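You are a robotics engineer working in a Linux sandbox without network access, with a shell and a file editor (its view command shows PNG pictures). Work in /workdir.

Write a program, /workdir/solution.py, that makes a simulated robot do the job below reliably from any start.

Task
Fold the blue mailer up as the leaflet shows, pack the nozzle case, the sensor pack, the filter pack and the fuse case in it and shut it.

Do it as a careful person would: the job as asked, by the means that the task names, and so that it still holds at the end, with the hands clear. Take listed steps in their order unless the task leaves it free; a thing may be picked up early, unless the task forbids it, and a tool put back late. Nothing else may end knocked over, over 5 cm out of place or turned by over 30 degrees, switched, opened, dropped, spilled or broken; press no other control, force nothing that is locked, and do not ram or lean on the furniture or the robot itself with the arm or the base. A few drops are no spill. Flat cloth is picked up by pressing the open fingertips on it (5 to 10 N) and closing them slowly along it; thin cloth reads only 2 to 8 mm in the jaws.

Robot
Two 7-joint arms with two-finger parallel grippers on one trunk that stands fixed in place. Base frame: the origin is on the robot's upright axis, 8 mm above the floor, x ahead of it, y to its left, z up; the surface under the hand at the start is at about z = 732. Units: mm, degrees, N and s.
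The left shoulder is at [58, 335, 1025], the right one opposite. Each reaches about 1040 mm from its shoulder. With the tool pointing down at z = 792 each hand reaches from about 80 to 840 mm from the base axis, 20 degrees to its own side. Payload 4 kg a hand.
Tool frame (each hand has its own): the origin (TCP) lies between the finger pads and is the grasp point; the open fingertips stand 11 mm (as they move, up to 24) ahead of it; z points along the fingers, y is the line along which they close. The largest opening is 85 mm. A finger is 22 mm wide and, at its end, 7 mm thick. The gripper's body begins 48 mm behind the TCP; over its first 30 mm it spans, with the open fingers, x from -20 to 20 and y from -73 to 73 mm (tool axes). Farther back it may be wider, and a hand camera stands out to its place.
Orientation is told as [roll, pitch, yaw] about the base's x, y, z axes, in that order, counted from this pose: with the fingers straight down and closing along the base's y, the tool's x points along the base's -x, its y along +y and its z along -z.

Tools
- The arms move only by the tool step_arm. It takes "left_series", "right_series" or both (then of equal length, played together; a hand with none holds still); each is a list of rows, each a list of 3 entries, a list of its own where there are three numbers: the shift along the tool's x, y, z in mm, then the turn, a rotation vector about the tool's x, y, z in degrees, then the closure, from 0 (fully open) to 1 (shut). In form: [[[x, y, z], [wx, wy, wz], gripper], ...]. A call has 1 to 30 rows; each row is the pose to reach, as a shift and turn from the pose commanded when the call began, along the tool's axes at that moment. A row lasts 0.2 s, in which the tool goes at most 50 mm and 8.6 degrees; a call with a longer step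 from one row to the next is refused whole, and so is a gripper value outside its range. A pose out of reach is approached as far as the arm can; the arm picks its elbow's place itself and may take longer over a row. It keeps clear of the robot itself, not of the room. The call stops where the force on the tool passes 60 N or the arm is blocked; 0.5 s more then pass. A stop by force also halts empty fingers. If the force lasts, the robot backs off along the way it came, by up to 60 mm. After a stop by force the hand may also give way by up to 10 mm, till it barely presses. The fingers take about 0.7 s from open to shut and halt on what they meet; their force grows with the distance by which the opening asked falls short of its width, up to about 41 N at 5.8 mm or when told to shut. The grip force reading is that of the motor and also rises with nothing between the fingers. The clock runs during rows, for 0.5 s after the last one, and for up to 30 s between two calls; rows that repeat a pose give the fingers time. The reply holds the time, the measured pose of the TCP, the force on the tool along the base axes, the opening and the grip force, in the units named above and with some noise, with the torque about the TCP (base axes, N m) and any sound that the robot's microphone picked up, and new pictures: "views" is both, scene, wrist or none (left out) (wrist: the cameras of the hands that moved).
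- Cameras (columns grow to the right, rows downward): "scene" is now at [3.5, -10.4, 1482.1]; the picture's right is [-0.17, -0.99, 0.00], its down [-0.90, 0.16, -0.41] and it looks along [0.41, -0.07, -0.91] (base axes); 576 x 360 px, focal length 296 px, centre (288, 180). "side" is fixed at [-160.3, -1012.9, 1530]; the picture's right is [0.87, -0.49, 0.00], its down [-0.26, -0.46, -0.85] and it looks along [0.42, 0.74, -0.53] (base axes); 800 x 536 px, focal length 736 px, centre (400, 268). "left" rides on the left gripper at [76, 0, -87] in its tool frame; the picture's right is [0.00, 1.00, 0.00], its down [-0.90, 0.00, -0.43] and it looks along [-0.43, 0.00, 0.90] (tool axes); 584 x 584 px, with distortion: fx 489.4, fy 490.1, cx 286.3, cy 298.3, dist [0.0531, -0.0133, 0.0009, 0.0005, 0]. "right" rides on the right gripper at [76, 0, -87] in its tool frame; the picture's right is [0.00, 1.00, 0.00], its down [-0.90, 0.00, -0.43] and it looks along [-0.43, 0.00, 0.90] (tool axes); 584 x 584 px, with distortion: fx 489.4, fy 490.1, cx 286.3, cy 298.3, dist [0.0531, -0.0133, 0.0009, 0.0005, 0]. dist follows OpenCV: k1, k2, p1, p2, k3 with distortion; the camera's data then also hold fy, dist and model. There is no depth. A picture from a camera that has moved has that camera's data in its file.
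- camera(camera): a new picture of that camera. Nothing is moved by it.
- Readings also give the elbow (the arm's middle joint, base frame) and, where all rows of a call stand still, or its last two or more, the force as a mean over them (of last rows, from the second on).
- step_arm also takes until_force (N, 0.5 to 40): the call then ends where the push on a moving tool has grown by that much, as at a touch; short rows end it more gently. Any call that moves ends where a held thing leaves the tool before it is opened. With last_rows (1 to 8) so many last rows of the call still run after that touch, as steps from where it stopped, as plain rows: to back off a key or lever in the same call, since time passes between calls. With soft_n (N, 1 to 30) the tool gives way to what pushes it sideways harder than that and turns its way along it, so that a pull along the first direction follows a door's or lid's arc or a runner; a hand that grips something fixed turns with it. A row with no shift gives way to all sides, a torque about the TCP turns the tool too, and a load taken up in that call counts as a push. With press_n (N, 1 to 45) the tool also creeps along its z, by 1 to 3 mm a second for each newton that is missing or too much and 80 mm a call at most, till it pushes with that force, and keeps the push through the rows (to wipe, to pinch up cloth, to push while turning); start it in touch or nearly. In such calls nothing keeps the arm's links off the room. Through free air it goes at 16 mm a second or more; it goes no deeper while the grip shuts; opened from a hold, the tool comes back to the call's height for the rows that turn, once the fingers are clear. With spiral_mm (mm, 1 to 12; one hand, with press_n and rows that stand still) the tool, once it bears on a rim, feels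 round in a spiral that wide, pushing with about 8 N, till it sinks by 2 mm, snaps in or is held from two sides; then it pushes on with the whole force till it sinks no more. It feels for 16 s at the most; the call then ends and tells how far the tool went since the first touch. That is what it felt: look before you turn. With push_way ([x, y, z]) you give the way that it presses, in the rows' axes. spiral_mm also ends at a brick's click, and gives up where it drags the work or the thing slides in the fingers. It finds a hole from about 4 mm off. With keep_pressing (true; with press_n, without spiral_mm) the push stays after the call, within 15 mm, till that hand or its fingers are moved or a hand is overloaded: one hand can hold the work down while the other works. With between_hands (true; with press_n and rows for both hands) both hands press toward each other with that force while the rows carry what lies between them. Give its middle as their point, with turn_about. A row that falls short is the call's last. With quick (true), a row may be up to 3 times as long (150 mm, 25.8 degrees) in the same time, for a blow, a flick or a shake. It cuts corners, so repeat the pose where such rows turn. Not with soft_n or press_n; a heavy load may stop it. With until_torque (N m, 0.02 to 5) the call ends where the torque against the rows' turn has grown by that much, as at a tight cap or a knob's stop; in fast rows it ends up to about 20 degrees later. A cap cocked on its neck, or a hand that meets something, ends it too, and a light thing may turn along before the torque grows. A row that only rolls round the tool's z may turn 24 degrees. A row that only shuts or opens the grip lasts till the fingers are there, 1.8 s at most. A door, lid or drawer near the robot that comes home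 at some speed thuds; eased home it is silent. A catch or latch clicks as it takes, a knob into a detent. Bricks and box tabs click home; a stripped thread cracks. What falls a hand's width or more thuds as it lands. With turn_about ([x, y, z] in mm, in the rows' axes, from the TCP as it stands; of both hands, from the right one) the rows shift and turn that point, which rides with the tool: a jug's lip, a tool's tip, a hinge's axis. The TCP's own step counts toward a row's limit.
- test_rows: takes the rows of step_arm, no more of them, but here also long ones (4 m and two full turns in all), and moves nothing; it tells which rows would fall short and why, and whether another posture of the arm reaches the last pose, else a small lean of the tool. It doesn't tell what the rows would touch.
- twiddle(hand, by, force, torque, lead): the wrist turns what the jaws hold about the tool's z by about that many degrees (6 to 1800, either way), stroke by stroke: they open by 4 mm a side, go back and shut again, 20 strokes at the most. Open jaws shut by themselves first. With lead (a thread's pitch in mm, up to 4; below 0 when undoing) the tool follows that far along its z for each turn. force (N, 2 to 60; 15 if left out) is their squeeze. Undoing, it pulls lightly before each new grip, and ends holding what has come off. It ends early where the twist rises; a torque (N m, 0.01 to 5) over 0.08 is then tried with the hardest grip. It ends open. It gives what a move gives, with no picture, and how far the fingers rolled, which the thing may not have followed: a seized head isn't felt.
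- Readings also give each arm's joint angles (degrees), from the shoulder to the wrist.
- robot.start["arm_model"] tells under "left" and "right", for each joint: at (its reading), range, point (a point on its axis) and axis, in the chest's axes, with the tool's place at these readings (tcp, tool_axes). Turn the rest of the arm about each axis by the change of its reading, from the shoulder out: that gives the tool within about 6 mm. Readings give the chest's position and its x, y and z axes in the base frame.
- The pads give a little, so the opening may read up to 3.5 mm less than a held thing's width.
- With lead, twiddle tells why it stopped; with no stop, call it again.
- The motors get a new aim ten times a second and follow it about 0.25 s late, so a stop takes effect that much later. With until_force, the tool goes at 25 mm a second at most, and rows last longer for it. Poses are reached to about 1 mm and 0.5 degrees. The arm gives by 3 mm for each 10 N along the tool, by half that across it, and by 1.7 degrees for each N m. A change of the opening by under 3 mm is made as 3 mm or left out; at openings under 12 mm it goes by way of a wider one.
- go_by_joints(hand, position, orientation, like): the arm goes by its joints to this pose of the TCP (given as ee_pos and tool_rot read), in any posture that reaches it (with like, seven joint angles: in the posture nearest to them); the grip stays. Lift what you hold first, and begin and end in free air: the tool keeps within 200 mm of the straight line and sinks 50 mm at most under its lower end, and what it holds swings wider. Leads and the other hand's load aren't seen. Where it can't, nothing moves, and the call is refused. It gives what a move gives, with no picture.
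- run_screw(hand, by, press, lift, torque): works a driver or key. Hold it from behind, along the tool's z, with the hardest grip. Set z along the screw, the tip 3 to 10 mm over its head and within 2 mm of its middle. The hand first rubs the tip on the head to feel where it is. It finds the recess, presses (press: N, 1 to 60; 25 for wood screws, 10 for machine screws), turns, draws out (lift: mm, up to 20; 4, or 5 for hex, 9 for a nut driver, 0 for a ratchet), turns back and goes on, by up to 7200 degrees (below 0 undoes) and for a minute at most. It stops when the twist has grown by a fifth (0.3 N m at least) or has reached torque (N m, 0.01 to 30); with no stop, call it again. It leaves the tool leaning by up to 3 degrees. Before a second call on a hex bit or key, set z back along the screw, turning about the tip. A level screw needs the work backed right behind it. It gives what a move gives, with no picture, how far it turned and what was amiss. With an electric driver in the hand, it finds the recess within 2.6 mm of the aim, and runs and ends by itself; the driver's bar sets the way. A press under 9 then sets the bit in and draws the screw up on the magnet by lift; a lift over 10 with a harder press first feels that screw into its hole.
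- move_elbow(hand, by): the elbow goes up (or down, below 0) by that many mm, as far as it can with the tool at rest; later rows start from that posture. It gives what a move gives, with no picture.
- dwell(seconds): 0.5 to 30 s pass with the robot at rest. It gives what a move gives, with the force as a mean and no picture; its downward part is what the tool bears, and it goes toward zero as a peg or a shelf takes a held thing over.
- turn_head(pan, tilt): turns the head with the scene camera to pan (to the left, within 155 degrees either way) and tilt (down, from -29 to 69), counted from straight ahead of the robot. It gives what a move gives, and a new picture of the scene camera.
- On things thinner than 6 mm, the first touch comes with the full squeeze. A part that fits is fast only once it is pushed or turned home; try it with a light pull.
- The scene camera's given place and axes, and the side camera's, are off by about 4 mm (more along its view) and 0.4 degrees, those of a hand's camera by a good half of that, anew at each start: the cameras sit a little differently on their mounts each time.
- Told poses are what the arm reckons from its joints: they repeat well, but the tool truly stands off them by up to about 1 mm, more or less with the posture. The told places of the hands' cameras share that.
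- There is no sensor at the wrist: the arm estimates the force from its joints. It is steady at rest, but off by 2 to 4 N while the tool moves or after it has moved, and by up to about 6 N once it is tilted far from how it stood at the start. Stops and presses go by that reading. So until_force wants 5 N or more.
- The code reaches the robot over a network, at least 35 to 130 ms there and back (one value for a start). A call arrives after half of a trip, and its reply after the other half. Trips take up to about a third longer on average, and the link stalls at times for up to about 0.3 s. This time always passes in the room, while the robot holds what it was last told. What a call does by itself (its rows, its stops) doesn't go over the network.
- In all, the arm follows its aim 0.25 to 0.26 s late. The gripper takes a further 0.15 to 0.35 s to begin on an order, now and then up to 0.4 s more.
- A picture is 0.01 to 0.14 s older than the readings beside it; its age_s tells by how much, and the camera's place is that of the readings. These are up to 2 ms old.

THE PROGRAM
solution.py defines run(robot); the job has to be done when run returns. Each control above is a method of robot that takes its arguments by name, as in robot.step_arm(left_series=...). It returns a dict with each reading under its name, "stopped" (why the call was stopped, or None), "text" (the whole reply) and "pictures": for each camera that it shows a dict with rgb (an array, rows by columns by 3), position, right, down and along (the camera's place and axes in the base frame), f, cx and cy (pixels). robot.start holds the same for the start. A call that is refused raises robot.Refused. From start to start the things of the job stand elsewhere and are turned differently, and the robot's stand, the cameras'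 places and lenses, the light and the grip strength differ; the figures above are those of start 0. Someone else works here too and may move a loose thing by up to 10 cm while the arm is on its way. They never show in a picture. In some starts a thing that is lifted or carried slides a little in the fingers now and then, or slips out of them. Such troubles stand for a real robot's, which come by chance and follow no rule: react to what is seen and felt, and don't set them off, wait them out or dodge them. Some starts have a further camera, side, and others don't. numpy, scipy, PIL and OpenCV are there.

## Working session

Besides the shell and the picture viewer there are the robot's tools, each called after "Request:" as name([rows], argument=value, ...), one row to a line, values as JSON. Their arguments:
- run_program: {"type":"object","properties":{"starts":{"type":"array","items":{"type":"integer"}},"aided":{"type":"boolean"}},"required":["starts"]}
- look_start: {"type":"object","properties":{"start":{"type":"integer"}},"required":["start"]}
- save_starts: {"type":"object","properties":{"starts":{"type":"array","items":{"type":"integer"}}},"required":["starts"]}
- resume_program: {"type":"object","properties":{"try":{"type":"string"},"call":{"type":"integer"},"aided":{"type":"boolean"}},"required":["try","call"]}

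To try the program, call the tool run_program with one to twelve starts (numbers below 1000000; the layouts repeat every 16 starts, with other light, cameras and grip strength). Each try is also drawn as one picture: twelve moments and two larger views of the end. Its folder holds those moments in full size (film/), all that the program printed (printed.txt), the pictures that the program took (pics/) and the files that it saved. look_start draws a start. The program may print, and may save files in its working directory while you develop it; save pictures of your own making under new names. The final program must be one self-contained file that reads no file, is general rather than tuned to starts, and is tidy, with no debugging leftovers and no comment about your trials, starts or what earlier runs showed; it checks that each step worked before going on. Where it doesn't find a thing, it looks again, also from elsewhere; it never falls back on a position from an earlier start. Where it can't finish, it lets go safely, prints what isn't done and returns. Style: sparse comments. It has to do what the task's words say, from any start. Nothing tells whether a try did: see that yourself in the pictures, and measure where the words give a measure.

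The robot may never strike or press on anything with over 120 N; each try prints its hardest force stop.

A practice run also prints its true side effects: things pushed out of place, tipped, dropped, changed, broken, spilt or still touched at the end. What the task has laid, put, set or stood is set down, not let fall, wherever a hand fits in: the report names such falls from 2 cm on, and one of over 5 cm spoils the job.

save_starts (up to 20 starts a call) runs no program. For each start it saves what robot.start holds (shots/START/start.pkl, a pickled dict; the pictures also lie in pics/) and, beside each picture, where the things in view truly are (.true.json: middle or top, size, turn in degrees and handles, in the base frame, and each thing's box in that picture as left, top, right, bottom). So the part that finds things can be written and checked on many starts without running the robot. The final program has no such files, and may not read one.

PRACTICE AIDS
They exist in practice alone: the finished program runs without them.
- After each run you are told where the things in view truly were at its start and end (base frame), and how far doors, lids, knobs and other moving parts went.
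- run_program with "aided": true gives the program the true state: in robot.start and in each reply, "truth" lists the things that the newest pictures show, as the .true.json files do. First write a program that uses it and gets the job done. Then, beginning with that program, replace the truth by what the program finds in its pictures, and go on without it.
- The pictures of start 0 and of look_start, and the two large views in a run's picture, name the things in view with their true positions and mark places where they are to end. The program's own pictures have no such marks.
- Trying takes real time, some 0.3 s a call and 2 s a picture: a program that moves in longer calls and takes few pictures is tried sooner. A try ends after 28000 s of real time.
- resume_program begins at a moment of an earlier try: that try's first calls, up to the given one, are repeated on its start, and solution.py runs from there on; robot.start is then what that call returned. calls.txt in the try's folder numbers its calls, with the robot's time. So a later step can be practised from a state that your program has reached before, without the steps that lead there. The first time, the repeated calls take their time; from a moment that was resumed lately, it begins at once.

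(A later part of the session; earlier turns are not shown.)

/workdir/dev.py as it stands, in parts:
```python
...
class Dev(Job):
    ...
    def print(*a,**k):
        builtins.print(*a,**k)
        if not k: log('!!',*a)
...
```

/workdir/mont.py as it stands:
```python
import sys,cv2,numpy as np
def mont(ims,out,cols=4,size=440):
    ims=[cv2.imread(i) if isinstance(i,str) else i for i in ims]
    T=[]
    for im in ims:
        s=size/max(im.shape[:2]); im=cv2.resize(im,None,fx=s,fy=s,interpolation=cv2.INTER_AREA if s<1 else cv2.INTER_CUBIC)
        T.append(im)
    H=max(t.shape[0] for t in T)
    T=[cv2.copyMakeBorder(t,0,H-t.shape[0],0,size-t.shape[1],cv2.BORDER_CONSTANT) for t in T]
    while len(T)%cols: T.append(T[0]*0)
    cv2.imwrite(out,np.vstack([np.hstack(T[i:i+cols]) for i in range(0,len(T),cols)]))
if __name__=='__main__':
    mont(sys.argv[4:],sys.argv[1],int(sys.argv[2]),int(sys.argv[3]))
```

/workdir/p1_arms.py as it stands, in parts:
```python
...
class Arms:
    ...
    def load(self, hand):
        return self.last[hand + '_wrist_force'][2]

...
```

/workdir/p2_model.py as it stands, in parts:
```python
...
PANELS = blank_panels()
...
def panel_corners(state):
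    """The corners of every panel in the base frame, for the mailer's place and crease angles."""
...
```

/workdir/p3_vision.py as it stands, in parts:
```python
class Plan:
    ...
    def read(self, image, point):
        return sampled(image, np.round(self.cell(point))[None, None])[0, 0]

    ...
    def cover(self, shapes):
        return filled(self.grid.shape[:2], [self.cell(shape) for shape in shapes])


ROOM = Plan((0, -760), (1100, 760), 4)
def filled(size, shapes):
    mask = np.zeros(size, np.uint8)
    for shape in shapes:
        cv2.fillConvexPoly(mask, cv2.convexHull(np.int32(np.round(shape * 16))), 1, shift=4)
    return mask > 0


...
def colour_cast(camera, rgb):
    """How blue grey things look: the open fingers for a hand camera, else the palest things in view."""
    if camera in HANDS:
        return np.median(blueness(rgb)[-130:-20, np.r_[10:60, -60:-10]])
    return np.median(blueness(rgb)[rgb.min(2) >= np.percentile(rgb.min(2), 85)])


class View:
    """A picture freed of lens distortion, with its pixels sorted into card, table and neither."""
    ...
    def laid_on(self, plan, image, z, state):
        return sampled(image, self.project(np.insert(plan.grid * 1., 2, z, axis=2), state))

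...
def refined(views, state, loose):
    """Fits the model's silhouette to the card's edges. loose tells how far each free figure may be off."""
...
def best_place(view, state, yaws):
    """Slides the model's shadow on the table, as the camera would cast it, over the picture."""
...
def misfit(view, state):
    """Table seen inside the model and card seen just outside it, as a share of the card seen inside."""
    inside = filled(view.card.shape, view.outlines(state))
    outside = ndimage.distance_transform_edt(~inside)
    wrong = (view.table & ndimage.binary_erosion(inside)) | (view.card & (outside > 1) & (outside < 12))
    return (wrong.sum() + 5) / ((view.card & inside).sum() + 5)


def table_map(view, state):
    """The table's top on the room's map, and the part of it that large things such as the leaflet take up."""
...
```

View /workdir/runs/095_start132/film.png

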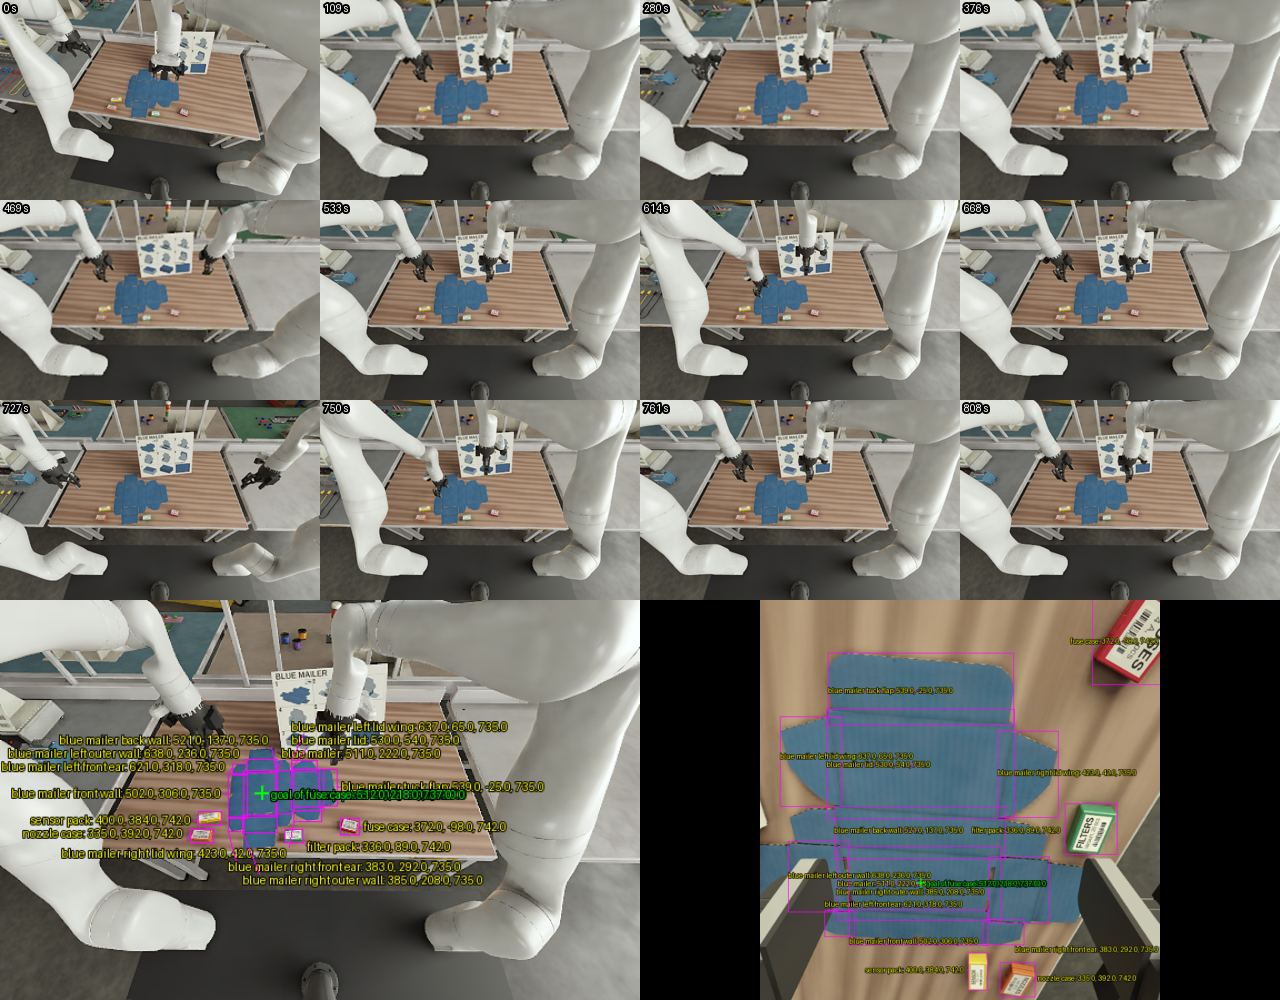

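```bash
cd /workdir && cat p3_vision.py
```

```text
class Plan:
    """A level map of a part of the room; its columns run along x and its rows along y."""

    def __init__(self, low, high, step):
        self.low, self.step = np.array(low[:2], float), step
        self.grid = np.stack(np.meshgrid(np.arange(low[0], high[0], step), np.arange(low[1], high[1], step)), -1)

    def cell(self, points):
        return (np.asarray(points)[..., :2] - self.low) / self.step

    def place(self, cell):
        return self.low + np.asarray(cell) * self.step

    def read(self, image, point):
        return sampled(image, np.round(self.cell(point))[None, None])[0, 0]

    def distances(self, mask):
        return ndimage.distance_transform_edt(~mask) * self.step if mask.any() else np.full(mask.shape, np.inf)

    def cover(self, shapes):
        return filled(self.grid.shape[:2], [self.cell(shape) for shape in shapes])


ROOM = Plan((0, -760), (1100, 760), 4)


def filled(size, shapes):
    mask = np.zeros(size, np.uint8)
    for shape in shapes:
        cv2.fillConvexPoly(mask, cv2.convexHull(np.int32(np.round(shape * 16))), 1, shift=4)
    return mask > 0


def sampled(image, pixels):
    pixels = np.float32(pixels)
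    return cv2.remap(np.float32(image), pixels[..., 0], pixels[..., 1], cv2.INTER_LINEAR)


def blueness(rgb):
    logs = np.log(cv2.GaussianBlur(np.float32(rgb), (0, 0), 0.8) + 8)
    return logs[..., 2] - logs[..., 0]


def colour_cast(camera, rgb):
    """How blue grey things look: the open fingers for a hand camera, else the palest things in view."""
    if camera in HANDS:
        return np.median(blueness(rgb)[-130:-20, np.r_[10:60, -60:-10]])
    return np.median(blueness(rgb)[rgb.min(2) >= np.percentile(rgb.min(2), 85)])


class View:
    """A picture freed of lens distortion, with its pixels sorted into card, table and neither."""

    def __init__(self, camera, picture, cast, hands, backdrop):
        self.camera, self.position, self.hands = camera, np.array(picture['position']), hands
        self.axes = np.array([picture['right'], picture['down'], picture['along']]).T
        self.K = np.array([[picture['f'], 0, picture['cx']], [0, picture.get('fy', picture['f']), picture['cy']],
                           [0, 0, 1]])
        self.rgb = cv2.undistort(np.uint8(picture['rgb']), self.K, np.array(picture.get('dist', [0.] * 5)))
        self.tint = blueness(self.rgb) - cast
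        fingers = [self.project(block, {}) for block in finger_corners(hands[camera])] if camera in HANDS else []
        hidden = ndimage.binary_dilation(filled(self.tint.shape, fingers), iterations=14)
        self.card = ndimage.binary_opening(self.tint > 0.28, np.ones((2, 2))) & ~backdrop & ~hidden
        self.table = (self.tint < -0.16) & (self.rgb[..., 0] > 35) & ~hidden
        self.pale = (self.rgb[..., 0] > 140) & ~self.card & ~hidden
        self.vote = np.float32(np.select([self.card, self.table], [1, -1], 0 if camera in HANDS else -0.2))
        self.cuts = np.minimum(cv2.morphologyEx(self.tint, cv2.MORPH_BLACKHAT, np.ones((11, 11))), 1.2)
        self.edges, self.normals = self.card_edges()

    def placed(self, state):
        """The camera's place and axes, set right by what is known of its mount."""
        fix = [state.get((self.camera, i), 0) for i in range(6)]
        return self.position + self.axes @ fix[:3], self.axes @ turn(fix[3:])

    def project(self, points, state):
        position, axes = self.placed(state)
        seen = (points - position) @ (axes @ self.K.T)
        return seen[..., :2] / np.maximum(seen[..., 2:], 20)

    def on_level(self, pixels, z, state):
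        position, axes = self.placed(state)
        rays = np.c_[pixels, np.ones(len(pixels))] @ (axes @ np.linalg.inv(self.K)).T
        return (position + rays * (z - position[2]) / np.minimum(rays[:, 2:], -0.05))[:, :2]

    def on_hand(self, point):
        """Whether a gripper is seen where the point would be."""
        margin, length = (9, 35) if self.camera in HANDS else (48, 300)
        parts = np.array([pose.tip + pose.R @ (0, sign * (pose.w / 2 + 3), -behind) - self.position
                          for pose in self.hands.values() for sign in (1, -1) for behind in range(10, length, 10)])
        ray = point - self.position
        return np.linalg.norm(np.cross(parts, ray), axis=1).min() < margin * np.linalg.norm(ray)

    def laid_on(self, plan, image, z, state):
        return sampled(image, self.project(np.insert(plan.grid * 1., 2, z, axis=2), state))

    def card_edges(self):
        """Points where card borders on table, finer than a pixel, and their outward normals."""
        rows, columns = np.nonzero(self.card & ~ndimage.binary_erosion(self.card))
        slope = np.gradient(cv2.GaussianBlur(np.float32(self.card), (0, 0), 1.5))
        normals = -np.c_[slope[1][rows, columns], slope[0][rows, columns]]
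        size = np.linalg.norm(normals, axis=1)
        sharp = np.flatnonzero(size > 0.1)[:30000]
        points, normals = np.c_[columns, rows][sharp], normals[sharp] / size[sharp, None]
        if not len(points):
            return points, normals
        steps = np.arange(-2, 4.1, 0.5)
        lines = points[:, None] + steps[:, None] * normals[:, None]
        rise = np.maximum(np.diff(sampled(self.rgb[..., 0] - 0.4 * self.rgb[..., 2], lines)), 0) ** 2 + 1e-6
        offset = rise @ (steps[1:] - 0.25) / rise.sum(1)
        keep = sampled(self.table | self.pale, lines)[:, -2:].min(1) > 0.7
        return (points + offset[:, None] * normals)[keep], normals[keep]

    def outlines(self, state, corners=None):
        corners = corners or panel_corners(state)
        return np.split(self.project(np.vstack(corners), state), np.cumsum([len(c) for c in corners[:-1]]))

    def pair_edges(self, state, reach):
        """Pairs the card's edge points with the sides of the model's silhouette that they lie near."""
        outlines = self.outlines(state)
        pixels, inside = np.vstack(outlines), filled(self.card.shape, outlines)
        firsts = np.cumsum([0] + [len(o) for o in outlines])
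        hulls = [cv2.convexHull(np.float32(o), returnPoints=False)[:, 0] + first for o, first in zip(outlines, firsts)]
        sides = np.vstack([np.c_[hull, np.roll(hull, -1)] for hull in hulls])
        runs = pixels[sides[:, 1]] - pixels[sides[:, 0]]
        lengths = np.linalg.norm(runs, axis=1) + 1e-6
        counts = np.clip(lengths, 1, 800).astype(int)
        which = np.repeat(np.arange(len(sides)), counts)
        share = np.concatenate([(np.arange(n) + 0.5) / n for n in counts])
        points = pixels[sides[which, 0]] + share[:, None] * runs[which]
        normals = (runs[:, ::-1] * (1, -1) / lengths[:, None])[which]
        beyond = np.round(points + 2 * normals).astype(int)
        rim = ((beyond >= 0) & (beyond < self.card.shape[::-1])).all(1)
        rim[rim] = ~inside[beyond[rim, 1], beyond[rim, 0]]
        distance, nearest = cKDTree(np.c_[points, normals * reach * 1.4][rim]).query(
            np.c_[self.edges, self.normals * reach * 1.4])
        near = distance < reach
        return self.edges[near], sides[which[rim][nearest[near]]]


def edge_gaps(views, pairs, state):
    corners, gaps = np.vstack(panel_corners(state)), []
    for view, (points, sides) in zip(views, pairs):
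        pixels = view.project(corners, state)
        run, off = pixels[sides[:, 1]] - pixels[sides[:, 0]], points - pixels[sides[:, 0]]
        gaps.append((off[:, 0] * run[:, 1] - off[:, 1] * run[:, 0]) / (np.linalg.norm(run, axis=1) + 1e-6))
    return np.concatenate(gaps)


def refined(views, state, loose):
    """Fits the model's silhouette to the card's edges. loose tells how far each free figure may be off."""
    names, spread = list(loose), np.array(list(loose.values()), float)
    first = np.array([state.get(name, 0.) for name in names], float)
    values = first.copy()
    for reach in (16, 16, 10, 10, 6, 4, 3, 3):
        state = {**state, **dict(zip(names, values))}
        pairs = [view.pair_edges(state, reach if view.camera in HANDS else max(reach / 3, 2.5)) for view in views]
        gaps = edge_gaps(views, pairs, state)
        slopes = np.array([(edge_gaps(views, pairs, {**state, name: state[name] + 0.05}) - gaps) / 0.05
                           for name in names])
        weighted = slopes * 0.03 / (1 + (4 * gaps / reach) ** 2)
        values -= np.linalg.solve(weighted @ slopes.T + np.diag(spread ** -2),
                                  weighted @ gaps + (values - first) / spread ** 2)
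    return {**state, **dict(zip(names, values))}


def support(views, state):
    corners, total = panel_corners(state), 0
    for view in views:
        votes = view.vote[::2, ::2]
        inside = filled(votes.shape, [outline / 2 for outline in view.outlines(state, corners)])
        total += votes[inside].sum() * (1 if view.camera in HANDS else 8)
    return total


def best_angles(views, state, choices):
    """Tries every mix of the given crease angles; those believed so far stay unless others fit plainly better."""
    trials = [{**state, **dict(zip(choices, mix))} for mix in itertools.product(*choices.values())]
    return max(state, *trials, key=lambda trial: support(views, trial) + 40 * (trial is state))


def fitted(views, state, searches):
    creases = [name for name in ('front', 'back', 'lid', 'flap') if state[name]] + list(itertools.chain(*searches))
    for _ in range(3):
        before = state
        for choices in searches:
            state = best_angles(views, state, choices)
        state = refined(views, state, {**dict.fromkeys(creases, 8), 'x': 15, 'y': 15, 'yaw': 8})
        if max(abs(state[name] - before[name]) for name in ('x', 'y', 'yaw')) < 3:
            break
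    return state


def ear_angle(views, state, ear):
    """An ear's angle and how plainly it shows: over the blue base only its brown cut edge is seen."""
    wall = PANELS[ear][0]

    def plainness(angles):
        corners = panel_corners({**state, ear: angles[0], wall: angles[1]})[list(PANELS).index(ear)]
        rim = (corners[::2] + corners[1::2]) / 2
        return sum(sampled(view.cuts, view.project(np.linspace(rim[:3], rim[1:4], 12), state)).mean() for view in views)

    best = max(itertools.product(range(0, 131, 4), [state[wall]]), key=plainness)
    best = max(itertools.product(best[0] + np.arange(-8, 9), best[1] + np.arange(-6, 7, 1.5)), key=plainness)
    return best[0], plainness(best)


def best_place(view, state, yaws):
    """Slides the model's shadow on the table, as the camera would cast it, over the picture."""
    votes, eye = view.laid_on(ROOM, view.vote, state['z'], state), view.placed(state)[0]
    patch, found = Plan((-340, -340), (340, 340), ROOM.step), []
    votes = np.pad(votes, len(patch.grid) // 2)
    for yaw in yaws:
        shadows = [eye + (c - eye) * (eye[2] - state['z']) / (eye[2] - c[:, 2:]) - vec(state['x'], state['y'], 0)
                   for c in panel_corners({**state, 'yaw': yaw})]
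        _, score, _, cell = cv2.minMaxLoc(cv2.matchTemplate(votes, np.float32(patch.cover(shadows)), cv2.TM_CCORR))
        found.append((score, *ROOM.place(cell), yaw))
    return {**state, **dict(zip(('x', 'y', 'yaw'), max(found)[1:]))}


def misfit(view, state):
    """Table seen inside the model and card seen just outside it, as a share of the card seen inside."""
    inside = filled(view.card.shape, view.outlines(state))
    outside = ndimage.distance_transform_edt(~inside)
    wrong = (view.table & ndimage.binary_erosion(inside)) | (view.card & (outside > 1) & (outside < 12))
    return (wrong.sum() + 5) / ((view.card & inside).sum() + 5)


def table_map(view, state):
    """The table's top on the room's map, and the part of it that large things such as the leaflet take up."""
    bare = view.laid_on(ROOM, view.table, state['z'], state) > 0.5
    parts, _ = ndimage.label(ndimage.binary_opening(bare, iterations=3))
    largest = parts == np.bincount(parts[parts > 0]).argmax()
    top = filled(bare.shape, [np.argwhere(largest)[:, ::-1]])
    mailer = ndimage.binary_dilation(ROOM.cover(panel_corners(state)), iterations=4)
    taken = top & ~bare & ~mailer
    return top, ndimage.binary_dilation(ndimage.binary_opening(taken, np.ones((25, 25))), iterations=6, mask=taken)


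def outlines_above(image, levels, least_area):
    for level in levels:
        contours, tree = cv2.findContours(np.uint8(image > level), cv2.RETR_CCOMP, cv2.CHAIN_APPROX_SIMPLE)
        for i, contour in enumerate(contours):
            if tree[0, i, 3] < 0 and len(contour) > 3 and cv2.contourArea(hull := cv2.convexHull(contour)) > least_area:
                yield np.float32(hull[:, 0])


def level_rectangle(view, state, outline, z):
    """The rectangle round an outline that lies at height z: its place, its sides and how well it is filled."""
    points = np.float32(view.on_level(outline, z, state))
    centre, (a, b), yaw = cv2.minAreaRect(points)
    return Frame([*centre, z], yaw + 90 * (a < b)), vec(max(a, b), min(a, b)), cv2.contourArea(points) / (a * b + 1e-6)


def hue_error(hue, name):
    return wrapped(hue - PACK_HUES[name][0]) / PACK_HUES[name][1]


def labelled_packs(view, state, floor):
    """Packs that lie label up, known by the label's size and the colour round it."""
    zoom, slack, faintest, bluest = (1, 1, 0.2, 0.45) if view.camera in HANDS else (3, 3.5, 0.14, 0.2)
    pale = cv2.resize(cv2.morphologyEx(view.rgb.min(2), cv2.MORPH_CLOSE, np.ones((3, 3))), None, fx=zoom, fy=zoom)
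    for outline in outlines_above(pale, np.geomspace(30, 240, 25), 150):
        place, sides, fill = level_rectangle(view, state, (outline + 0.5) / zoom - 0.5, floor + 16)
        if not (35 < sides[0] < 85 and 12 < sides[1] < 55):
            continue
        label = view.project(np.linspace(place.origin, rectangle(place, *sides - 4), 12), state)
        if np.median(sampled(view.tint, label)) > bluest:
            continue
        white = np.percentile(sampled(view.rgb, label), 70, axis=(0, 1)) + 1
        for name, (length, width, height) in PACKS.items():
            corners = rectangle(place, length - 3, width - 3, height - 15 - slack)
            rim = sampled(view.rgb, view.project(np.linspace(corners, np.roll(corners, 1, 0), 12), state))
            rim = rim.reshape(-1, 3) / white
            colour = np.median(rim[np.argsort(rim.min(1))[:14]], axis=0)
            hue, strength, _ = cv2.cvtColor(np.float32(colour)[None, None], cv2.COLOR_RGB2HSV)[0, 0]
            errors = np.r_[(sides + LABEL_MARGIN - (length, width)) / 1.5, (1 - fill) / 0.05] / slack
            doubt = errors @ errors + hue_error(hue, name) ** 2
            if doubt < 12 and strength > faintest:
                yield doubt, name, Pack(place.at(0, 0, -16), place.yaw, PACKS[name])


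def coloured_outlines(view, name):
    """Outlines of what has a pack's hue, cut out at several strengths of colour."""
    smooth = cv2.GaussianBlur(np.float32(view.rgb), (0, 0), 0.8)
    hue, strength, light = cv2.split(cv2.cvtColor(smooth, cv2.COLOR_RGB2HSV))
    strength[(np.abs(hue_error(hue, name)) > 1.7) | (light < 20)] = 0
    least_area = 1200 if view.camera in HANDS else 120
    return outlines_above(cv2.medianBlur(strength, 3), np.arange(0.08, 0.85, 0.06), least_area)


def box_fit(view, state, outline, guess):
    """Shifts and turns a pack to fit a seen outline; also tells how much of the two outlines is not shared."""
    def moved(x, y, yaw):
        return Pack(guess.at(x, y, 0), guess.yaw + yaw, guess.size)

    def apart(figures):
        model = cv2.convexHull(np.float32(view.project(moved(*figures).corners(), state)))
        shared = max(cv2.intersectConvexConvex(model, outline)[0], 0)
        return 1 - shared / (cv2.contourArea(model) + cv2.contourArea(outline) - shared)

    fit = optimize.minimize(apart, np.zeros(3), method='Nelder-Mead',
                            options={'initial_simplex': 5 * np.eye(4, 3), 'xatol': 0.2, 'fatol': 0.002})
    return fit.fun, moved(*fit.x)


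def coloured_packs(view, state, floor, name):
    """A pack that lies on any face, known by its colour and its outline."""
    length, width, height = PACKS[name]
    for outline in coloured_outlines(view, name):
        for size in ((length, width, height), (length, height, width)):
            place, sides, _ = level_rectangle(view, state, outline, floor + size[2] / 2)
            if (sides > vec(*size[:2]) - 6).all() and (sides < vec(*size[:2]) + 1.2 * size[2]).all():
                for quarter in (0, 90):
                    guess = Pack(place.at(0, 0, -size[2] / 2), place.yaw + quarter, size)
                    apart, pack = box_fit(view, state, outline, guess)
                    if apart < (0.11 if size[2] == height else 0.07):
                        yield 12 + apart, name, pack


def find_packs(view, state, possible, wanted):
    """The packs seen at places that are possible; wanted ones are found without a label too."""
    floor, packs = state['z'] + CARD / 2, {}

    def take(candidates):
        for _, name, pack in sorted(candidates, key=lambda found: found[0]):
            if (name not in packs and possible(pack.origin)
                    and all(np.linalg.norm(pack.origin - other.origin) > 20 for other in packs.values())):
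                packs[name] = pack

    take(labelled_packs(view, state, floor))
    take([found for name in wanted if name not in packs for found in coloured_packs(view, state, floor, name)])
    return packs
```

```bash
cd /workdir && cat tv.py | head -40; cat runs/095_start132/pics/005_scene.json; ls runs/095_start132/pics | head -12; sed -n 400,545p p4_job.py
```

```text
import pickle,glob,time
for f in ('p1_arms.py','p2_model.py','p3_vision.py'): exec(open(f).read())
from mont import mont
def draw(v,st,s=1):
    im=cv2.resize(np.ascontiguousarray(v.rgb[:,:,::-1]),None,fx=s,fy=s,interpolation=cv2.INTER_CUBIC)
    for o in v.outlines(st): cv2.polylines(im,[cv2.convexHull(np.int32(np.round(((o+.5)*s-.5)*16)))],True,(0,255,255),1,cv2.LINE_AA,4)
    for p in np.round((v.edges+.5)*s-.5).astype(int): cv2.circle(im,tuple(map(int,p)),0,(0,0,255))
    return im
import json,os
def load_look(run,n):
    before,after,casts,T=pickle.load(open('runs/%s/looks/%03d.pkl'%(run,n),'rb'))
    looks=sorted(int(f[:-4]) for f in os.listdir('runs/%s/looks'%run))
    fs=sorted(f[:-4] for f in os.listdir('runs/%s/pics'%run) if f.endswith('png'))
    tri=[fs[i:i+3] for i in range(len(fs)-2) if [f.split('_')[1] for f in fs[i:i+3]]==['scene','left','right'] and int(fs[i+2].split('_')[0])-int(fs[i].split('_')[0])==2]
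    tri=tri[len(tri)-len(looks):][looks.index(n)]
    V=[]
    for f in tri:
        p=json.load(open('runs/%s/pics/%s.json'%(run,f))); p['rgb']=cv2.imread('runs/%s/pics/%s.png'%(run,f))[:,:,::-1]
        c=f.split('_')[1]; F=()
        if c in HANDS:
            A=np.array([p['right'],p['down'],p['along']]).T; R=A@np.array([[0,1,0],[-.903,0,-.43],[-.43,0,.903]]); tcp=p['position']-R@vec(76,0,-87)
            F=Pose(tcp+tip_ahead(85)*R[:,2],R,85)
        V.append(View(c,p,casts[c],{c:F},np.False_))
    return V,before,after,T
{"position": [13.5, 0.1, 1490.6], "right": [0.0013, -1.0, 0.0], "down": [-0.8488, -0.0011, -0.5288], "along": [0.5288, 0.0007, -0.8488], "f": 218.3, "cx": 288.0, "cy": 180.0, "age_s": 0.032}000_left.json
000_left.png
000_right.json
000_right.png
000_scene.json
000_scene.png
000_side.json
000_side.png
005_scene.json
005_scene.png
006_scene.json
006_scene.png
        hand, start = self.front_hand, self.frame
        grip = Pose([0, -56.5, 28], grip_axes(90 - 90 * SIDE[hand]), 0)
        self.approach(hand, grip.opened(34).raised(70))
        self.move(hand, [grip.opened(w) for w in (34, 24, 18, 14, 10, 6, 0, 0, 0)], 100)
        if not self.holds(hand):
            raise Setback('the fingers have missed the front wall')
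        self.go({hand: [start.towards(self.goal, t).put(grip.raised(0.5)) for t in np.linspace(0.1, 1, 10)]}, 80)
        self.believe(self.goal)
        self.move(hand, [grip.opened(34)] * 4 + [grip.opened(34).raised(80)], 100)

    def work_area(self):
        """The part of the table that the mailer and the hands folding it have yet to sweep over."""
        places = [self.frame]
        while not self.at_goal(places[-1]):
            places += self.stroke(places[-1])
        places += [places[-1].towards(self.facing, t) for t in np.linspace(0, 1, 9)]
        flat = {**dict.fromkeys(PANELS, 0.), 'z': 0}
        return ROOM.cover([corners for place in places for corners in panel_corners(
            {**flat, 'x': place.origin[0], 'y': place.origin[1], 'yaw': place.yaw})])

    def set_aside(self, name, grip):
        """Sets the held pack down on the nearest free spot that is easy to reach."""
        hand, others = self.carrier, [self.packs[other].corners() for other in self.packs.keys() - {name}]
        margins = [ROOM.distances(self.work_area()) - 85, ROOM.distances(ROOM.cover(others)) - 75,
                   3 * (ROOM.distances(~self.top) - 60), ROOM.distances(self.taken) - 130,
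                   170 - np.abs(stretch(hand, ROOM.grid) - 470), 230 - np.abs(ROOM.grid[..., 1] + 300 * SIDE[hand])]
        cost = np.linalg.norm(ROOM.grid - grip.tip[:2], axis=2) - 30 * np.minimum(margins, 0).sum(0)
        spot, bearing = ROOM.grid.reshape(-1, 2)[cost.argmin()], grip.angles(hand)[2]
        R = turn(Z, np.clip(bearing, -105, 105) - bearing) @ grip.R
        down = Pose([*spot, self.state['z'] + GRIP_HEIGHT + 1], R, grip.w)
        self.carry(name, self.way_out(hand) + [down.raised(LOW_LANE - GRIP_HEIGHT), down], 100)
        self.carrier, free = None, down.opened(min(down.w + 18, 85))
        self.go({hand: [free] * 4 + [free.raised(25), down.raised(110).opened(85)]})
        self.sight(hand, name)

    def make_room(self):
        """Sets aside one pack that is in the way; false if there is none."""
        room = ROOM.distances(self.work_area())
        for name in sorted(self.packs.keys() - self.packed, key=lambda name: -abs(self.packs[name].origin[1])):
            if min(ROOM.read(room, corner) for corner in self.packs[name].corners()) < 32:
                hand, grip = self.pick(name)
                self.set_aside(name, grip)
                self.travel(hand, self.station(hand))
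                return True
        return False

    def arrange(self):
        """Brings the mailer to its place with room round it, unless its lid already overhangs the front wall."""
        for _ in range(15):
            if len(self.locked) == 2 and (self.at_goal(self.frame) or self.state['lid'] > -5):
                return
            if not self.make_room():
                if self.at_goal(self.frame):
                    return
                if self.state['front'] > 62:
                    self.lead_mailer()
                else:
                    self.drag_blank()
            self.inspect()
        raise Setback('the mailer does not come to its place')


class Walls(Setup):
    """Raises the long walls. The card springs back, so each crease is folded well past its angle."""

    def pry(self, hand, crease, length, squeeze, top):
        """Bears on the edge of a flat panel and lifts it by friction, till a finger fits under it."""
        def edge(inset, z):
            reach = np.sqrt(length ** 2 - z ** 2) - inset
            return crease.finger(crease.point * (1, 1, 0) + reach * crease.out + Z * z * (1 - inset / length), 90)

        self.move(hand, [edge(-7, 0).raised(70)])
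        floor = self.feel(hand, edge(-7, 0))
        rises = [z for z in (-1.5, -1.5, -1, 0, 1, 2, 3.5, 6, 9, 14, 20, 27, 35, 45, 60, 80) if z < top] + [top] * 7
        way = [edge(0, -1.5), edge(squeeze / 2, -1.5)] + [edge(squeeze, z) for z in rises]
        self.move(hand, [pose.raised(floor) for pose in way], 100)
        self.move(hand, [edge(0, top * 0.7), edge(-10, 0).raised(top / 2), edge(-10, 3)], 150)

    def next_fold(self, name, first, wanted):
        """How far to fold a crease, from how far it sprang back the last time."""
        if name in self.folds and self.state[name] > wanted - 30:
            self.folds[name] = min(self.folds[name] + (wanted - self.state[name]) / 0.65, 170)
        else:
            self.folds[name] = first
        return self.folds[name]

    def raise_front(self):
        hand, rest = self.front_hand, self.state['front']
        x = -35 * SIDE[hand]
        crease, fold = Crease([x, -56.5, 1.3], -Y), self.next_fold('front', 149, 85)

        def push(angle):
            slope = np.interp(angle, [15, 45, 70, 120], [90, 65, 62, 72])
            if angle > 62:
                return crease.finger(crease.face(angle, 45), slope)
            edge = crease.face(angle, np.interp(angle, [15, 45], [54, 57]))
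            return crease.finger(edge - 13.5 * crease.along(slope), slope)

        self.hold(OTHER[hand], Pose([x, 25, 7.5], grip_axes(90, 0, 25), 85))
        if rest < 15:
            self.pry(hand, crease, 57, 10, 35)
        else:
            self.move(hand, [push(15).moved(vec(0, -12, 70))])
        self.move(hand, [push(15).moved(-9 * Y)] + [push(a) for a in (15, 15, 17, *np.arange(20, fold, 5), fold)], 80)
        self.wait(5)
        self.move(hand, [push(a) for a in np.arange(fold - 10, 64, -15)] + [push(65).moved(vec(0, -30, 70))], 150)
        self.move(OTHER[hand], [self.at(OTHER[hand]).raised(90)])

    def front_is_up(self):
        self.inspect({'front': range(0, 110, 4)})
        return self.state['front'] > 78

    def raise_back(self):
        """The lid meets the holding hand on the way, which sets it back out of the way of later steps."""
        hand, rest = OTHER[self.front_hand], self.state['back']
        crease, fold = Crease([0, 56.5, 1.3], Y), self.next_fold('back', 158, 83)

        def wedge(angle):
            slope = np.interp(angle, [6, 20, 45], [80, 50, 45])
            return crease.finger(crease.face(angle, np.interp(angle, [6, 40, 75], [215, 213, 208]))
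                                 - np.interp(angle, [6, 20], [14, 20]) * crease.along(slope), slope)

        def push(angle):
            return crease.finger(crease.face(angle, 52), 45)

        self.hold(OTHER[hand], Pose([0, -9, 7], grip_axes(-90, 0, -22), 85))
        if rest < 40:
            if rest < 8:
                self.pry(hand, crease, 217, 6, 105)
            else:
                self.move(hand, [wedge(6).moved(vec(0, 20, 150)), wedge(6).moved(20 * Y)])
            self.move(hand, [wedge(a) for a in range(6, 79, 4)], 150)
        else:
            self.move(hand, [push(40).moved(vec(0, 200, 130)), push(40).moved(vec(0, 90, 10)), push(40)])
        self.move(hand, [push(78)], 100)
        self.move(hand, [push(a) for a in (*np.arange(80, fold, 5), fold)], 80)
        self.wait(5)
        self.move(hand, [push(a) for a in np.arange(fold - 20, 64, -15)]
                  + [push(65).moved(vec(0, 70, 30)), push(65).moved(vec(0, 170, 130))], 150)
        self.move(OTHER[hand], [self.at(OTHER[hand]).raised(100)])

    def back_is_up(self):
        self.inspect({'back': range(0, 100, 6), 'lid': range(-42, 13, 6)}, *({ear: range(-54, 1, 6)} for ear in EARS))
        if self.state['back'] > 75:
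            self.goal = self.facing
        return self.goal.yaw == self.facing.yaw
```

```bash
cd /workdir && cat > tm.py <<'EOF'
import sys,json,glob,os
for f in ('p1_arms.py','p2_model.py','p3_vision.py'): exec(open(f).read())
from mont import mont
def first_scene(run):
    fs=sorted(glob.glob(run+'/pics/*_scene.png'))
    f=fs[1][:-4]
    p=json.load(open(f+'.json')); p['rgb']=cv2.imread(f+'.png')[:,:,::-1]
    return p
def fit(run):
    p=first_scene(run)
    v=View('scene',p,colour_cast('scene',p['rgb']),{},np.False_)
    st={**dict.fromkeys(PANELS, 0.), 'x': 0., 'y': 0., 'z': 735., 'yaw': 0.}
    st=refined([v],best_place(v,st,range(0,360,6)),{'x': 20, 'y': 20, 'z': 12, 'yaw': 6})
    return v,st
def drawmap(v,st):
    top,taken=table_map(v,st)
    im=np.uint8(np.dstack([v.laid_on(ROOM,v.rgb[...,c],st['z'],st) for c in (2,1,0)]))
    bare=v.laid_on(ROOM,v.table,st['z'],st)>.5
    im[~bare]=im[~bare]//2
    im=np.ascontiguousarray(im)
    cv2.drawContours(im,cv2.findContours(np.uint8(top),cv2.RETR_LIST,1)[0],-1,(0,255,0),2)
    cv2.drawContours(im,cv2.findContours(np.uint8(taken),cv2.RETR_LIST,1)[0],-1,(0,0,255),2)
    return np.ascontiguousarray(im.transpose(1,0,2)[::-1,::-1])
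if __name__=='__main__':
    from multiprocessing import Pool
    def one(r):
        v,st=fit(r); im=drawmap(v,st); cv2.putText(im,r.split('start')[-1],(3,270),0,.7,(0,255,255),2); return im
    ims=[one(r) for r in sys.argv[2:]]
    n=int(sys.argv[1]); ims+=[ims[0]*0]*(-len(ims)%n)
    cv2.imwrite('v/tm.png',np.vstack([np.hstack(ims[i:i+n]) for i in range(0,len(ims),n)]))
EOF
nproc; time python3 tm.py 3 runs/095_start13[0-5]
```

```text
2
real	0m3.523s
user	0m2.487s
sys	0m0.300s
```

View /workdir/v/tm.png

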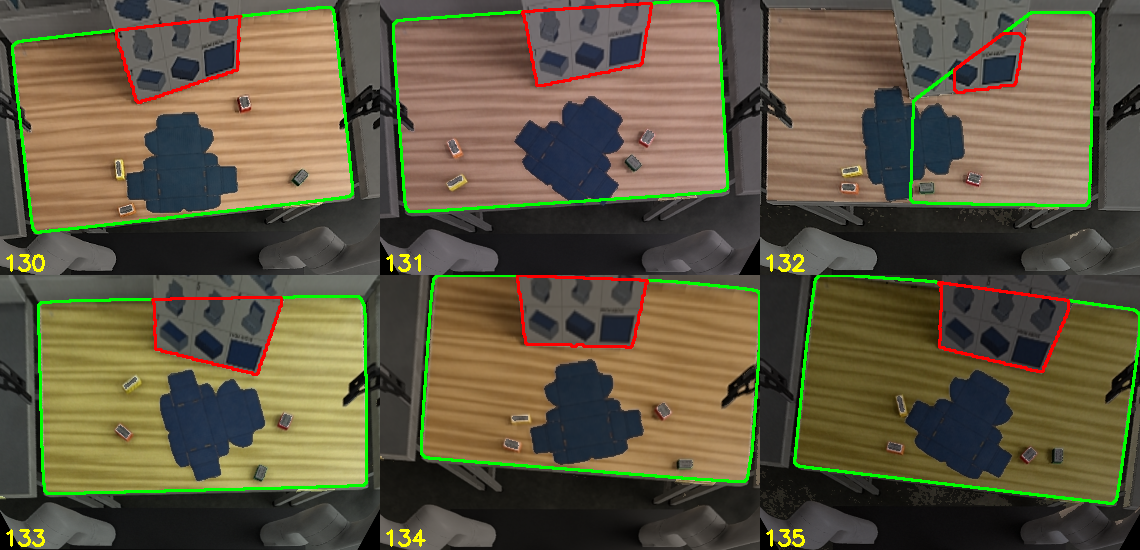

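```bash
cd /workdir && cat ed.py && python3 - <<'EOF'
s=open('p3_vision.py').read()
old=s[s.index("    parts, _ = ndimage.label(ndimage.binary_opening(bare, iterations=3))"):s.index("    taken = top & ~bare & ~mailer")]
new='''    blank = ROOM.cover(panel_corners(state))
    surface, mailer = ndimage.binary_opening(bare, iterations=3) | blank, ndimage.binary_dilation(blank, iterations=4)
    parts, _ = ndimage.label(surface | mailer)
    top = filled(bare.shape, [np.argwhere(surface & (parts == parts[blank].max()))[:, ::-1]])
'''
open('p3_vision.py','w').write(s.replace(old,new))
EOF
time python3 tm.py 4 runs/095_start1{28,29,30,31,32,33,34,35} runs/092_start120 runs/091_start121 runs/092_start122 runs/091_start123 runs/095_start12[4-7]
```

```text
def sub(f,a,b):
    s=open(f).read(); assert s.count(a)==1,(f,a,s.count(a)); open(f,'w').write(s.replace(a,b))
def fn(f,name,new):
    """replace a def (method or function) by new text"""
    import re
    s=open(f).read(); m=re.search(r'^( *)def '+name+r'\(.*?(?=\n\n+(?:\1|)(?:def |class |@|[A-Z_]+ = )|\n*\Z)',s,re.S|re.M); assert m,name
    open(f,'w').write(s[:m.start()]+new.strip('\n')+s[m.end():])
real	0m6.572s
user	0m5.738s
sys	0m0.406s
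```

View /workdir/v/tm.png

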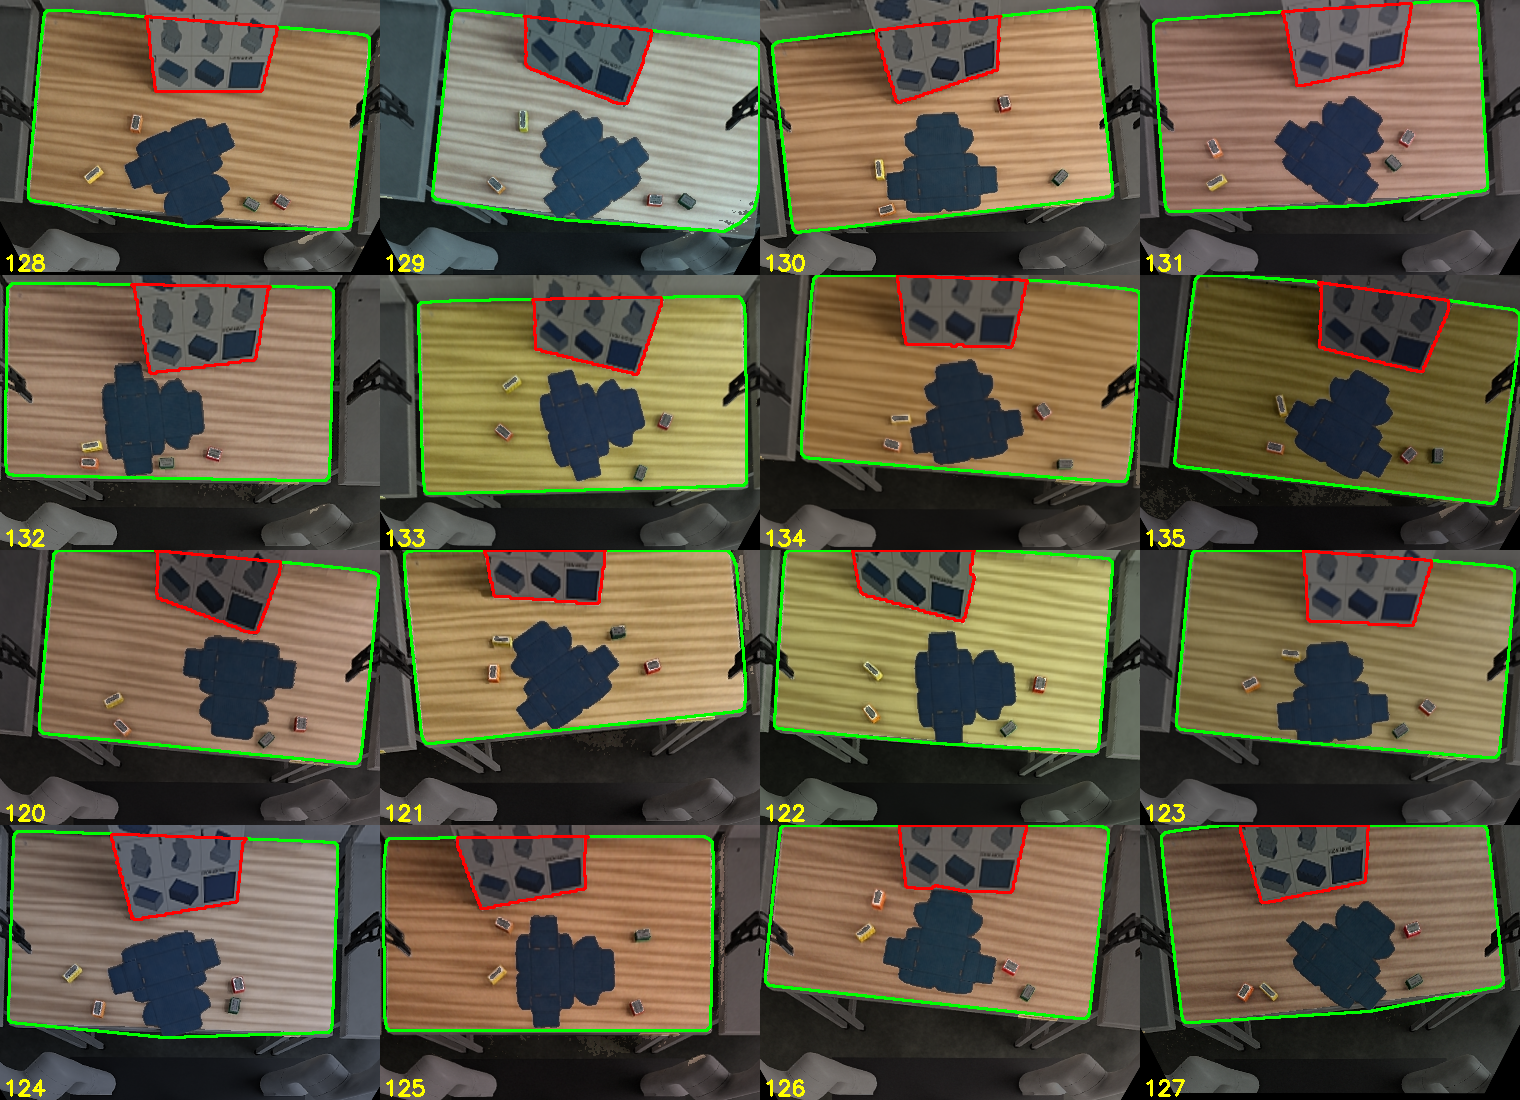

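```bash
cd /workdir && cat > tm2.py <<'EOF'
from tm import *
import re,pickle
seen={}
for r in sorted(glob.glob('runs/*_start*')):
    n=int(r.split('start')[-1])
    try:
        c=open(r+'/calls.txt').read().split('\n')
    except Exception: continue
    if int(r[5:8])>=63 and len(c)>5 and 'turn_head' in c[2] and 'camera' in c[3] and c[0].startswith('1 ') and len(glob.glob(r+'/pics/*_scene.png'))>2:
        p=first_scene(r)
        if abs(p['along'][2]+.848)<.01 and sorted(glob.glob(r+'/pics/*_scene.png'))[1][-13:-10] in ('004','005'): seen.setdefault(n,r)
out={}
for n,r in sorted(seen.items(),key=lambda t:(t[0]%16,t[0])):
    v,st=fit(r)
    if misfit(v,st)>.06: print(n,r,'skip'); continue
    top,taken=table_map(v,st)
    m=ndimage.binary_erosion(top&~taken&~ROOM.cover(panel_corners(st)),iterations=8)
    t=v.laid_on(ROOM,v.tint,st['z'],st)[m]; R=np.array([np.median(v.laid_on(ROOM,v.rgb[...,c],st['z'],st)[m]) for c in range(3)])
    lf=v.laid_on(ROOM,v.tint,st['z'],st)[ndimage.binary_erosion(taken,iterations=3)]
    print(n%16,n,'tint 50/95: %.2f %.2f'%tuple(np.percentile(t,[50,95])),'leaflet10 %.2f'%np.percentile(lf,10),R.round(),'cast %.2f'%colour_cast('scene',first_scene(r)['rgb']),'f %.0f'%v.K[0,0])
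    out[n]=(r,st)
pickle.dump(out,open('v/firsts.pkl','wb'))
EOF
python3 tm2.py
```

```text
0 0 tint 50/95: -0.56 -0.41 leaflet10 -0.02 [130. 109.  66.] cast -0.08 f 296
0 96 tint 50/95: -0.47 -0.36 leaflet10 -0.01 [179. 124. 100.] cast -0.08 f 294
0 112 tint 50/95: -0.55 -0.40 leaflet10 -0.04 [120. 100.  57.] cast -0.13 f 243
0 128 tint 50/95: -0.53 -0.42 leaflet10 -0.02 [159. 127.  89.] cast -0.02 f 286
1 1 tint 50/95: -0.61 -0.43 leaflet10 -0.05 [116. 102.  63.] cast 0.05 f 220
1 97 tint 50/95: -0.37 -0.28 leaflet10 -0.04 [129. 119.  90.] cast 0.03 f 233
1 113 tint 50/95: -0.37 -0.27 leaflet10 -0.01 [161. 148. 121.] cast 0.10 f 285
1 129 tint 50/95: -0.27 -0.19 leaflet10 -0.01 [161. 165. 154.] cast 0.22 f 276
1 70001 tint 50/95: -0.63 -0.45 leaflet10 -0.02 [146. 133.  81.] cast 0.08 f 282
2 2 tint 50/95: -0.38 -0.27 leaflet10 -0.02 [106. 107.  73.] cast 0.03 f 286
2 98 tint 50/95: -0.67 -0.43 leaflet10 -0.03 [125. 105.  56.] cast -0.05 f 254
2 114 tint 50/95: -0.31 -0.24 leaflet10 -0.02 [174. 138. 117.] cast -0.06 f 216
2 130 tint 50/95: -0.48 -0.38 leaflet10 -0.03 [178. 137. 100.] cast -0.06 f 235
3 3 tint 50/95: -0.61 -0.42 leaflet10 -0.00 [179. 148.  92.] cast -0.02 f 277
3 99 tint 50/95: -0.61 -0.47 leaflet10 0.02 [187. 148.  90.] cast -0.08 f 217
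3 115 tint 50/95: -0.69 -0.52 leaflet10 -0.03 [126. 107.  60.] cast 0.01 f 244
3 131 tint 50/95: -0.35 -0.28 leaflet10 -0.01 [159. 122. 107.] cast -0.02 f 268
4 4 tint 50/95: -0.56 -0.41 leaflet10 -0.02 [114.  95.  63.] cast 0.01 f 277
4 100 tint 50/95: -0.55 -0.43 leaflet10 -0.01 [161. 126.  84.] cast -0.05 f 242
4 116 tint 50/95: -0.56 -0.44 leaflet10 -0.02 [176. 124.  91.] cast -0.06 f 277
4 132 tint 50/95: -0.35 -0.28 leaflet10 -0.03 [153. 125. 103.] cast -0.02 f 218
5 5 tint 50/95: -0.31 -0.23 leaflet10 -0.04 [138. 114. 104.] cast 0.04 f 253
5 101 tint 50/95: -0.45 -0.33 leaflet10 -0.05 [120.  95.  72.] cast -0.02 f 215
5 117 tint 50/95: -0.40 -0.31 leaflet10 -0.04 [131. 101.  85.] cast 0.00 f 251
5 133 tint 50/95: -0.59 -0.42 leaflet10 -0.05 [164. 153.  85.] cast -0.03 f 277
6 6 tint 50/95: -0.52 -0.41 leaflet10 -0.04 [132. 114.  76.] cast 0.01 f 222
6 102 tint 50/95: -0.68 -0.49 leaflet10 -0.02 [139. 116.  65.] cast -0.02 f 277
6 118 tint 50/95: -0.30 -0.22 leaflet10 -0.04 [148. 124. 100.] cast -0.07 f 215
6 134 tint 50/95: -0.60 -0.44 leaflet10 -0.03 [153. 116.  71.] cast -0.11 f 228
6 40006 tint 50/95: -0.58 -0.46 leaflet10 -0.04 [153. 126.  89.] cast 0.09 f 250
7 7 tint 50/95: -0.37 -0.30 leaflet10 -0.04 [124.  98.  81.] cast -0.02 f 258
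7 103 tint 50/95: -0.52 -0.37 leaflet10 -0.02 [160. 137.  90.] cast -0.02 f 262
7 119 tint 50/95: -0.52 -0.39 leaflet10 -0.03 [148. 122.  86.] cast 0.00 f 270
7 135 tint 50/95: -0.77 -0.56 leaflet10 -0.02 [97. 85. 39.] cast -0.03 f 266
7 40007 tint 50/95: -0.52 -0.37 leaflet10 -0.03 [137. 120.  83.] cast 0.05 f 287
8 8 tint 50/95: -0.34 -0.27 leaflet10 -0.08 [124.  94.  78.] cast -0.09 f 230
8 104 tint 50/95: -0.45 -0.34 leaflet10 -0.05 [142. 123.  88.] cast 0.00 f 228
8 120 tint 50/95: -0.37 -0.27 leaflet10 -0.04 [147. 117.  94.] cast -0.05 f 222
8 40008 tint 50/95: -0.32 -0.24 leaflet10 -0.05 [163. 141. 114.] cast -0.02 f 262
9 9 tint 50/95: -0.40 -0.32 leaflet10 -0.03 [131. 112.  84.] cast -0.01 f 235
9 105 tint 50/95: -0.52 -0.41 leaflet10 -0.04 [147. 124.  92.] cast 0.07 f 227
9 121 tint 50/95: -0.51 -0.38 leaflet10 -0.06 [175. 144.  96.] cast -0.05 f 232
9 70009 tint 50/95: -0.45 -0.37 leaflet10 -0.05 [148. 125.  89.] cast -0.03 f 242
10 10 tint 50/95: -0.39 -0.29 leaflet10 -0.03 [166. 136. 110.] cast -0.00 f 251
10 106 tint 50/95: -0.45 -0.34 leaflet10 -0.06 [130. 109.  75.] cast -0.06 f 215
10 122 tint 50/95: -0.48 -0.38 leaflet10 -0.06 [169. 161.  96.] cast -0.05 f 228
10 40010 tint 50/95: -0.56 -0.43 leaflet10 -0.05 [155. 121.  81.] cast -0.06 f 239
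11 11 tint 50/95: -0.36 -0.27 leaflet10 -0.03 [135. 115.  91.] cast -0.01 f 232
11 107 tint 50/95: -0.41 -0.33 leaflet10 -0.04 [145. 113.  93.] cast -0.01 f 219
11 123 tint 50/95: -0.46 -0.34 leaflet10 -0.03 [136. 120.  81.] cast -0.02 f 263
12 12 tint 50/95: -0.40 -0.30 leaflet10 -0.03 [128. 107.  80.] cast -0.04 f 260
12 108 tint 50/95: -0.30 -0.23 leaflet10 -0.02 [144. 129. 112.] cast 0.06 f 264
12 124 tint 50/95: -0.34 -0.27 leaflet10 -0.02 [142. 127. 117.] cast 0.16 f 250
12 70012 tint 50/95: -0.40 -0.31 leaflet10 -0.03 [148. 148.  99.] cast 0.02 f 226
13 13 tint 50/95: -0.58 -0.44 leaflet10 -0.01 [157. 138.  79.] cast -0.06 f 271
13 109 tint 50/95: -0.35 -0.28 leaflet10 -0.03 [169. 131. 113.] cast -0.03 f 227
13 125 tint 50/95: -0.55 -0.44 leaflet10 -0.02 [161. 114.  81.] cast -0.09 f 228
14 14 tint 50/95: -0.41 -0.34 leaflet10 -0.04 [115. 102.  72.] cast -0.01 f 294
14 110 tint 50/95: -0.35 -0.27 leaflet10 -0.02 [138. 107.  97.] cast 0.01 f 276
14 126 tint 50/95: -0.42 -0.33 leaflet10 -0.02 [157. 119.  92.] cast -0.08 f 264
14 70014 tint 50/95: -0.39 -0.31 leaflet10 -0.03 [151. 120.  96.] cast -0.04 f 228
15 15 tint 50/95: -0.35 -0.29 leaflet10 -0.03 [147. 145. 115.] cast 0.12 f 226
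15 111 tint 50/95: -0.50 -0.41 leaflet10 -0.04 [109. 111.  73.] cast 0.14 f 253
15 127 tint 50/95: -0.38 -0.29 leaflet10 -0.02 [127. 103.  83.] cast -0.02 f 298
```

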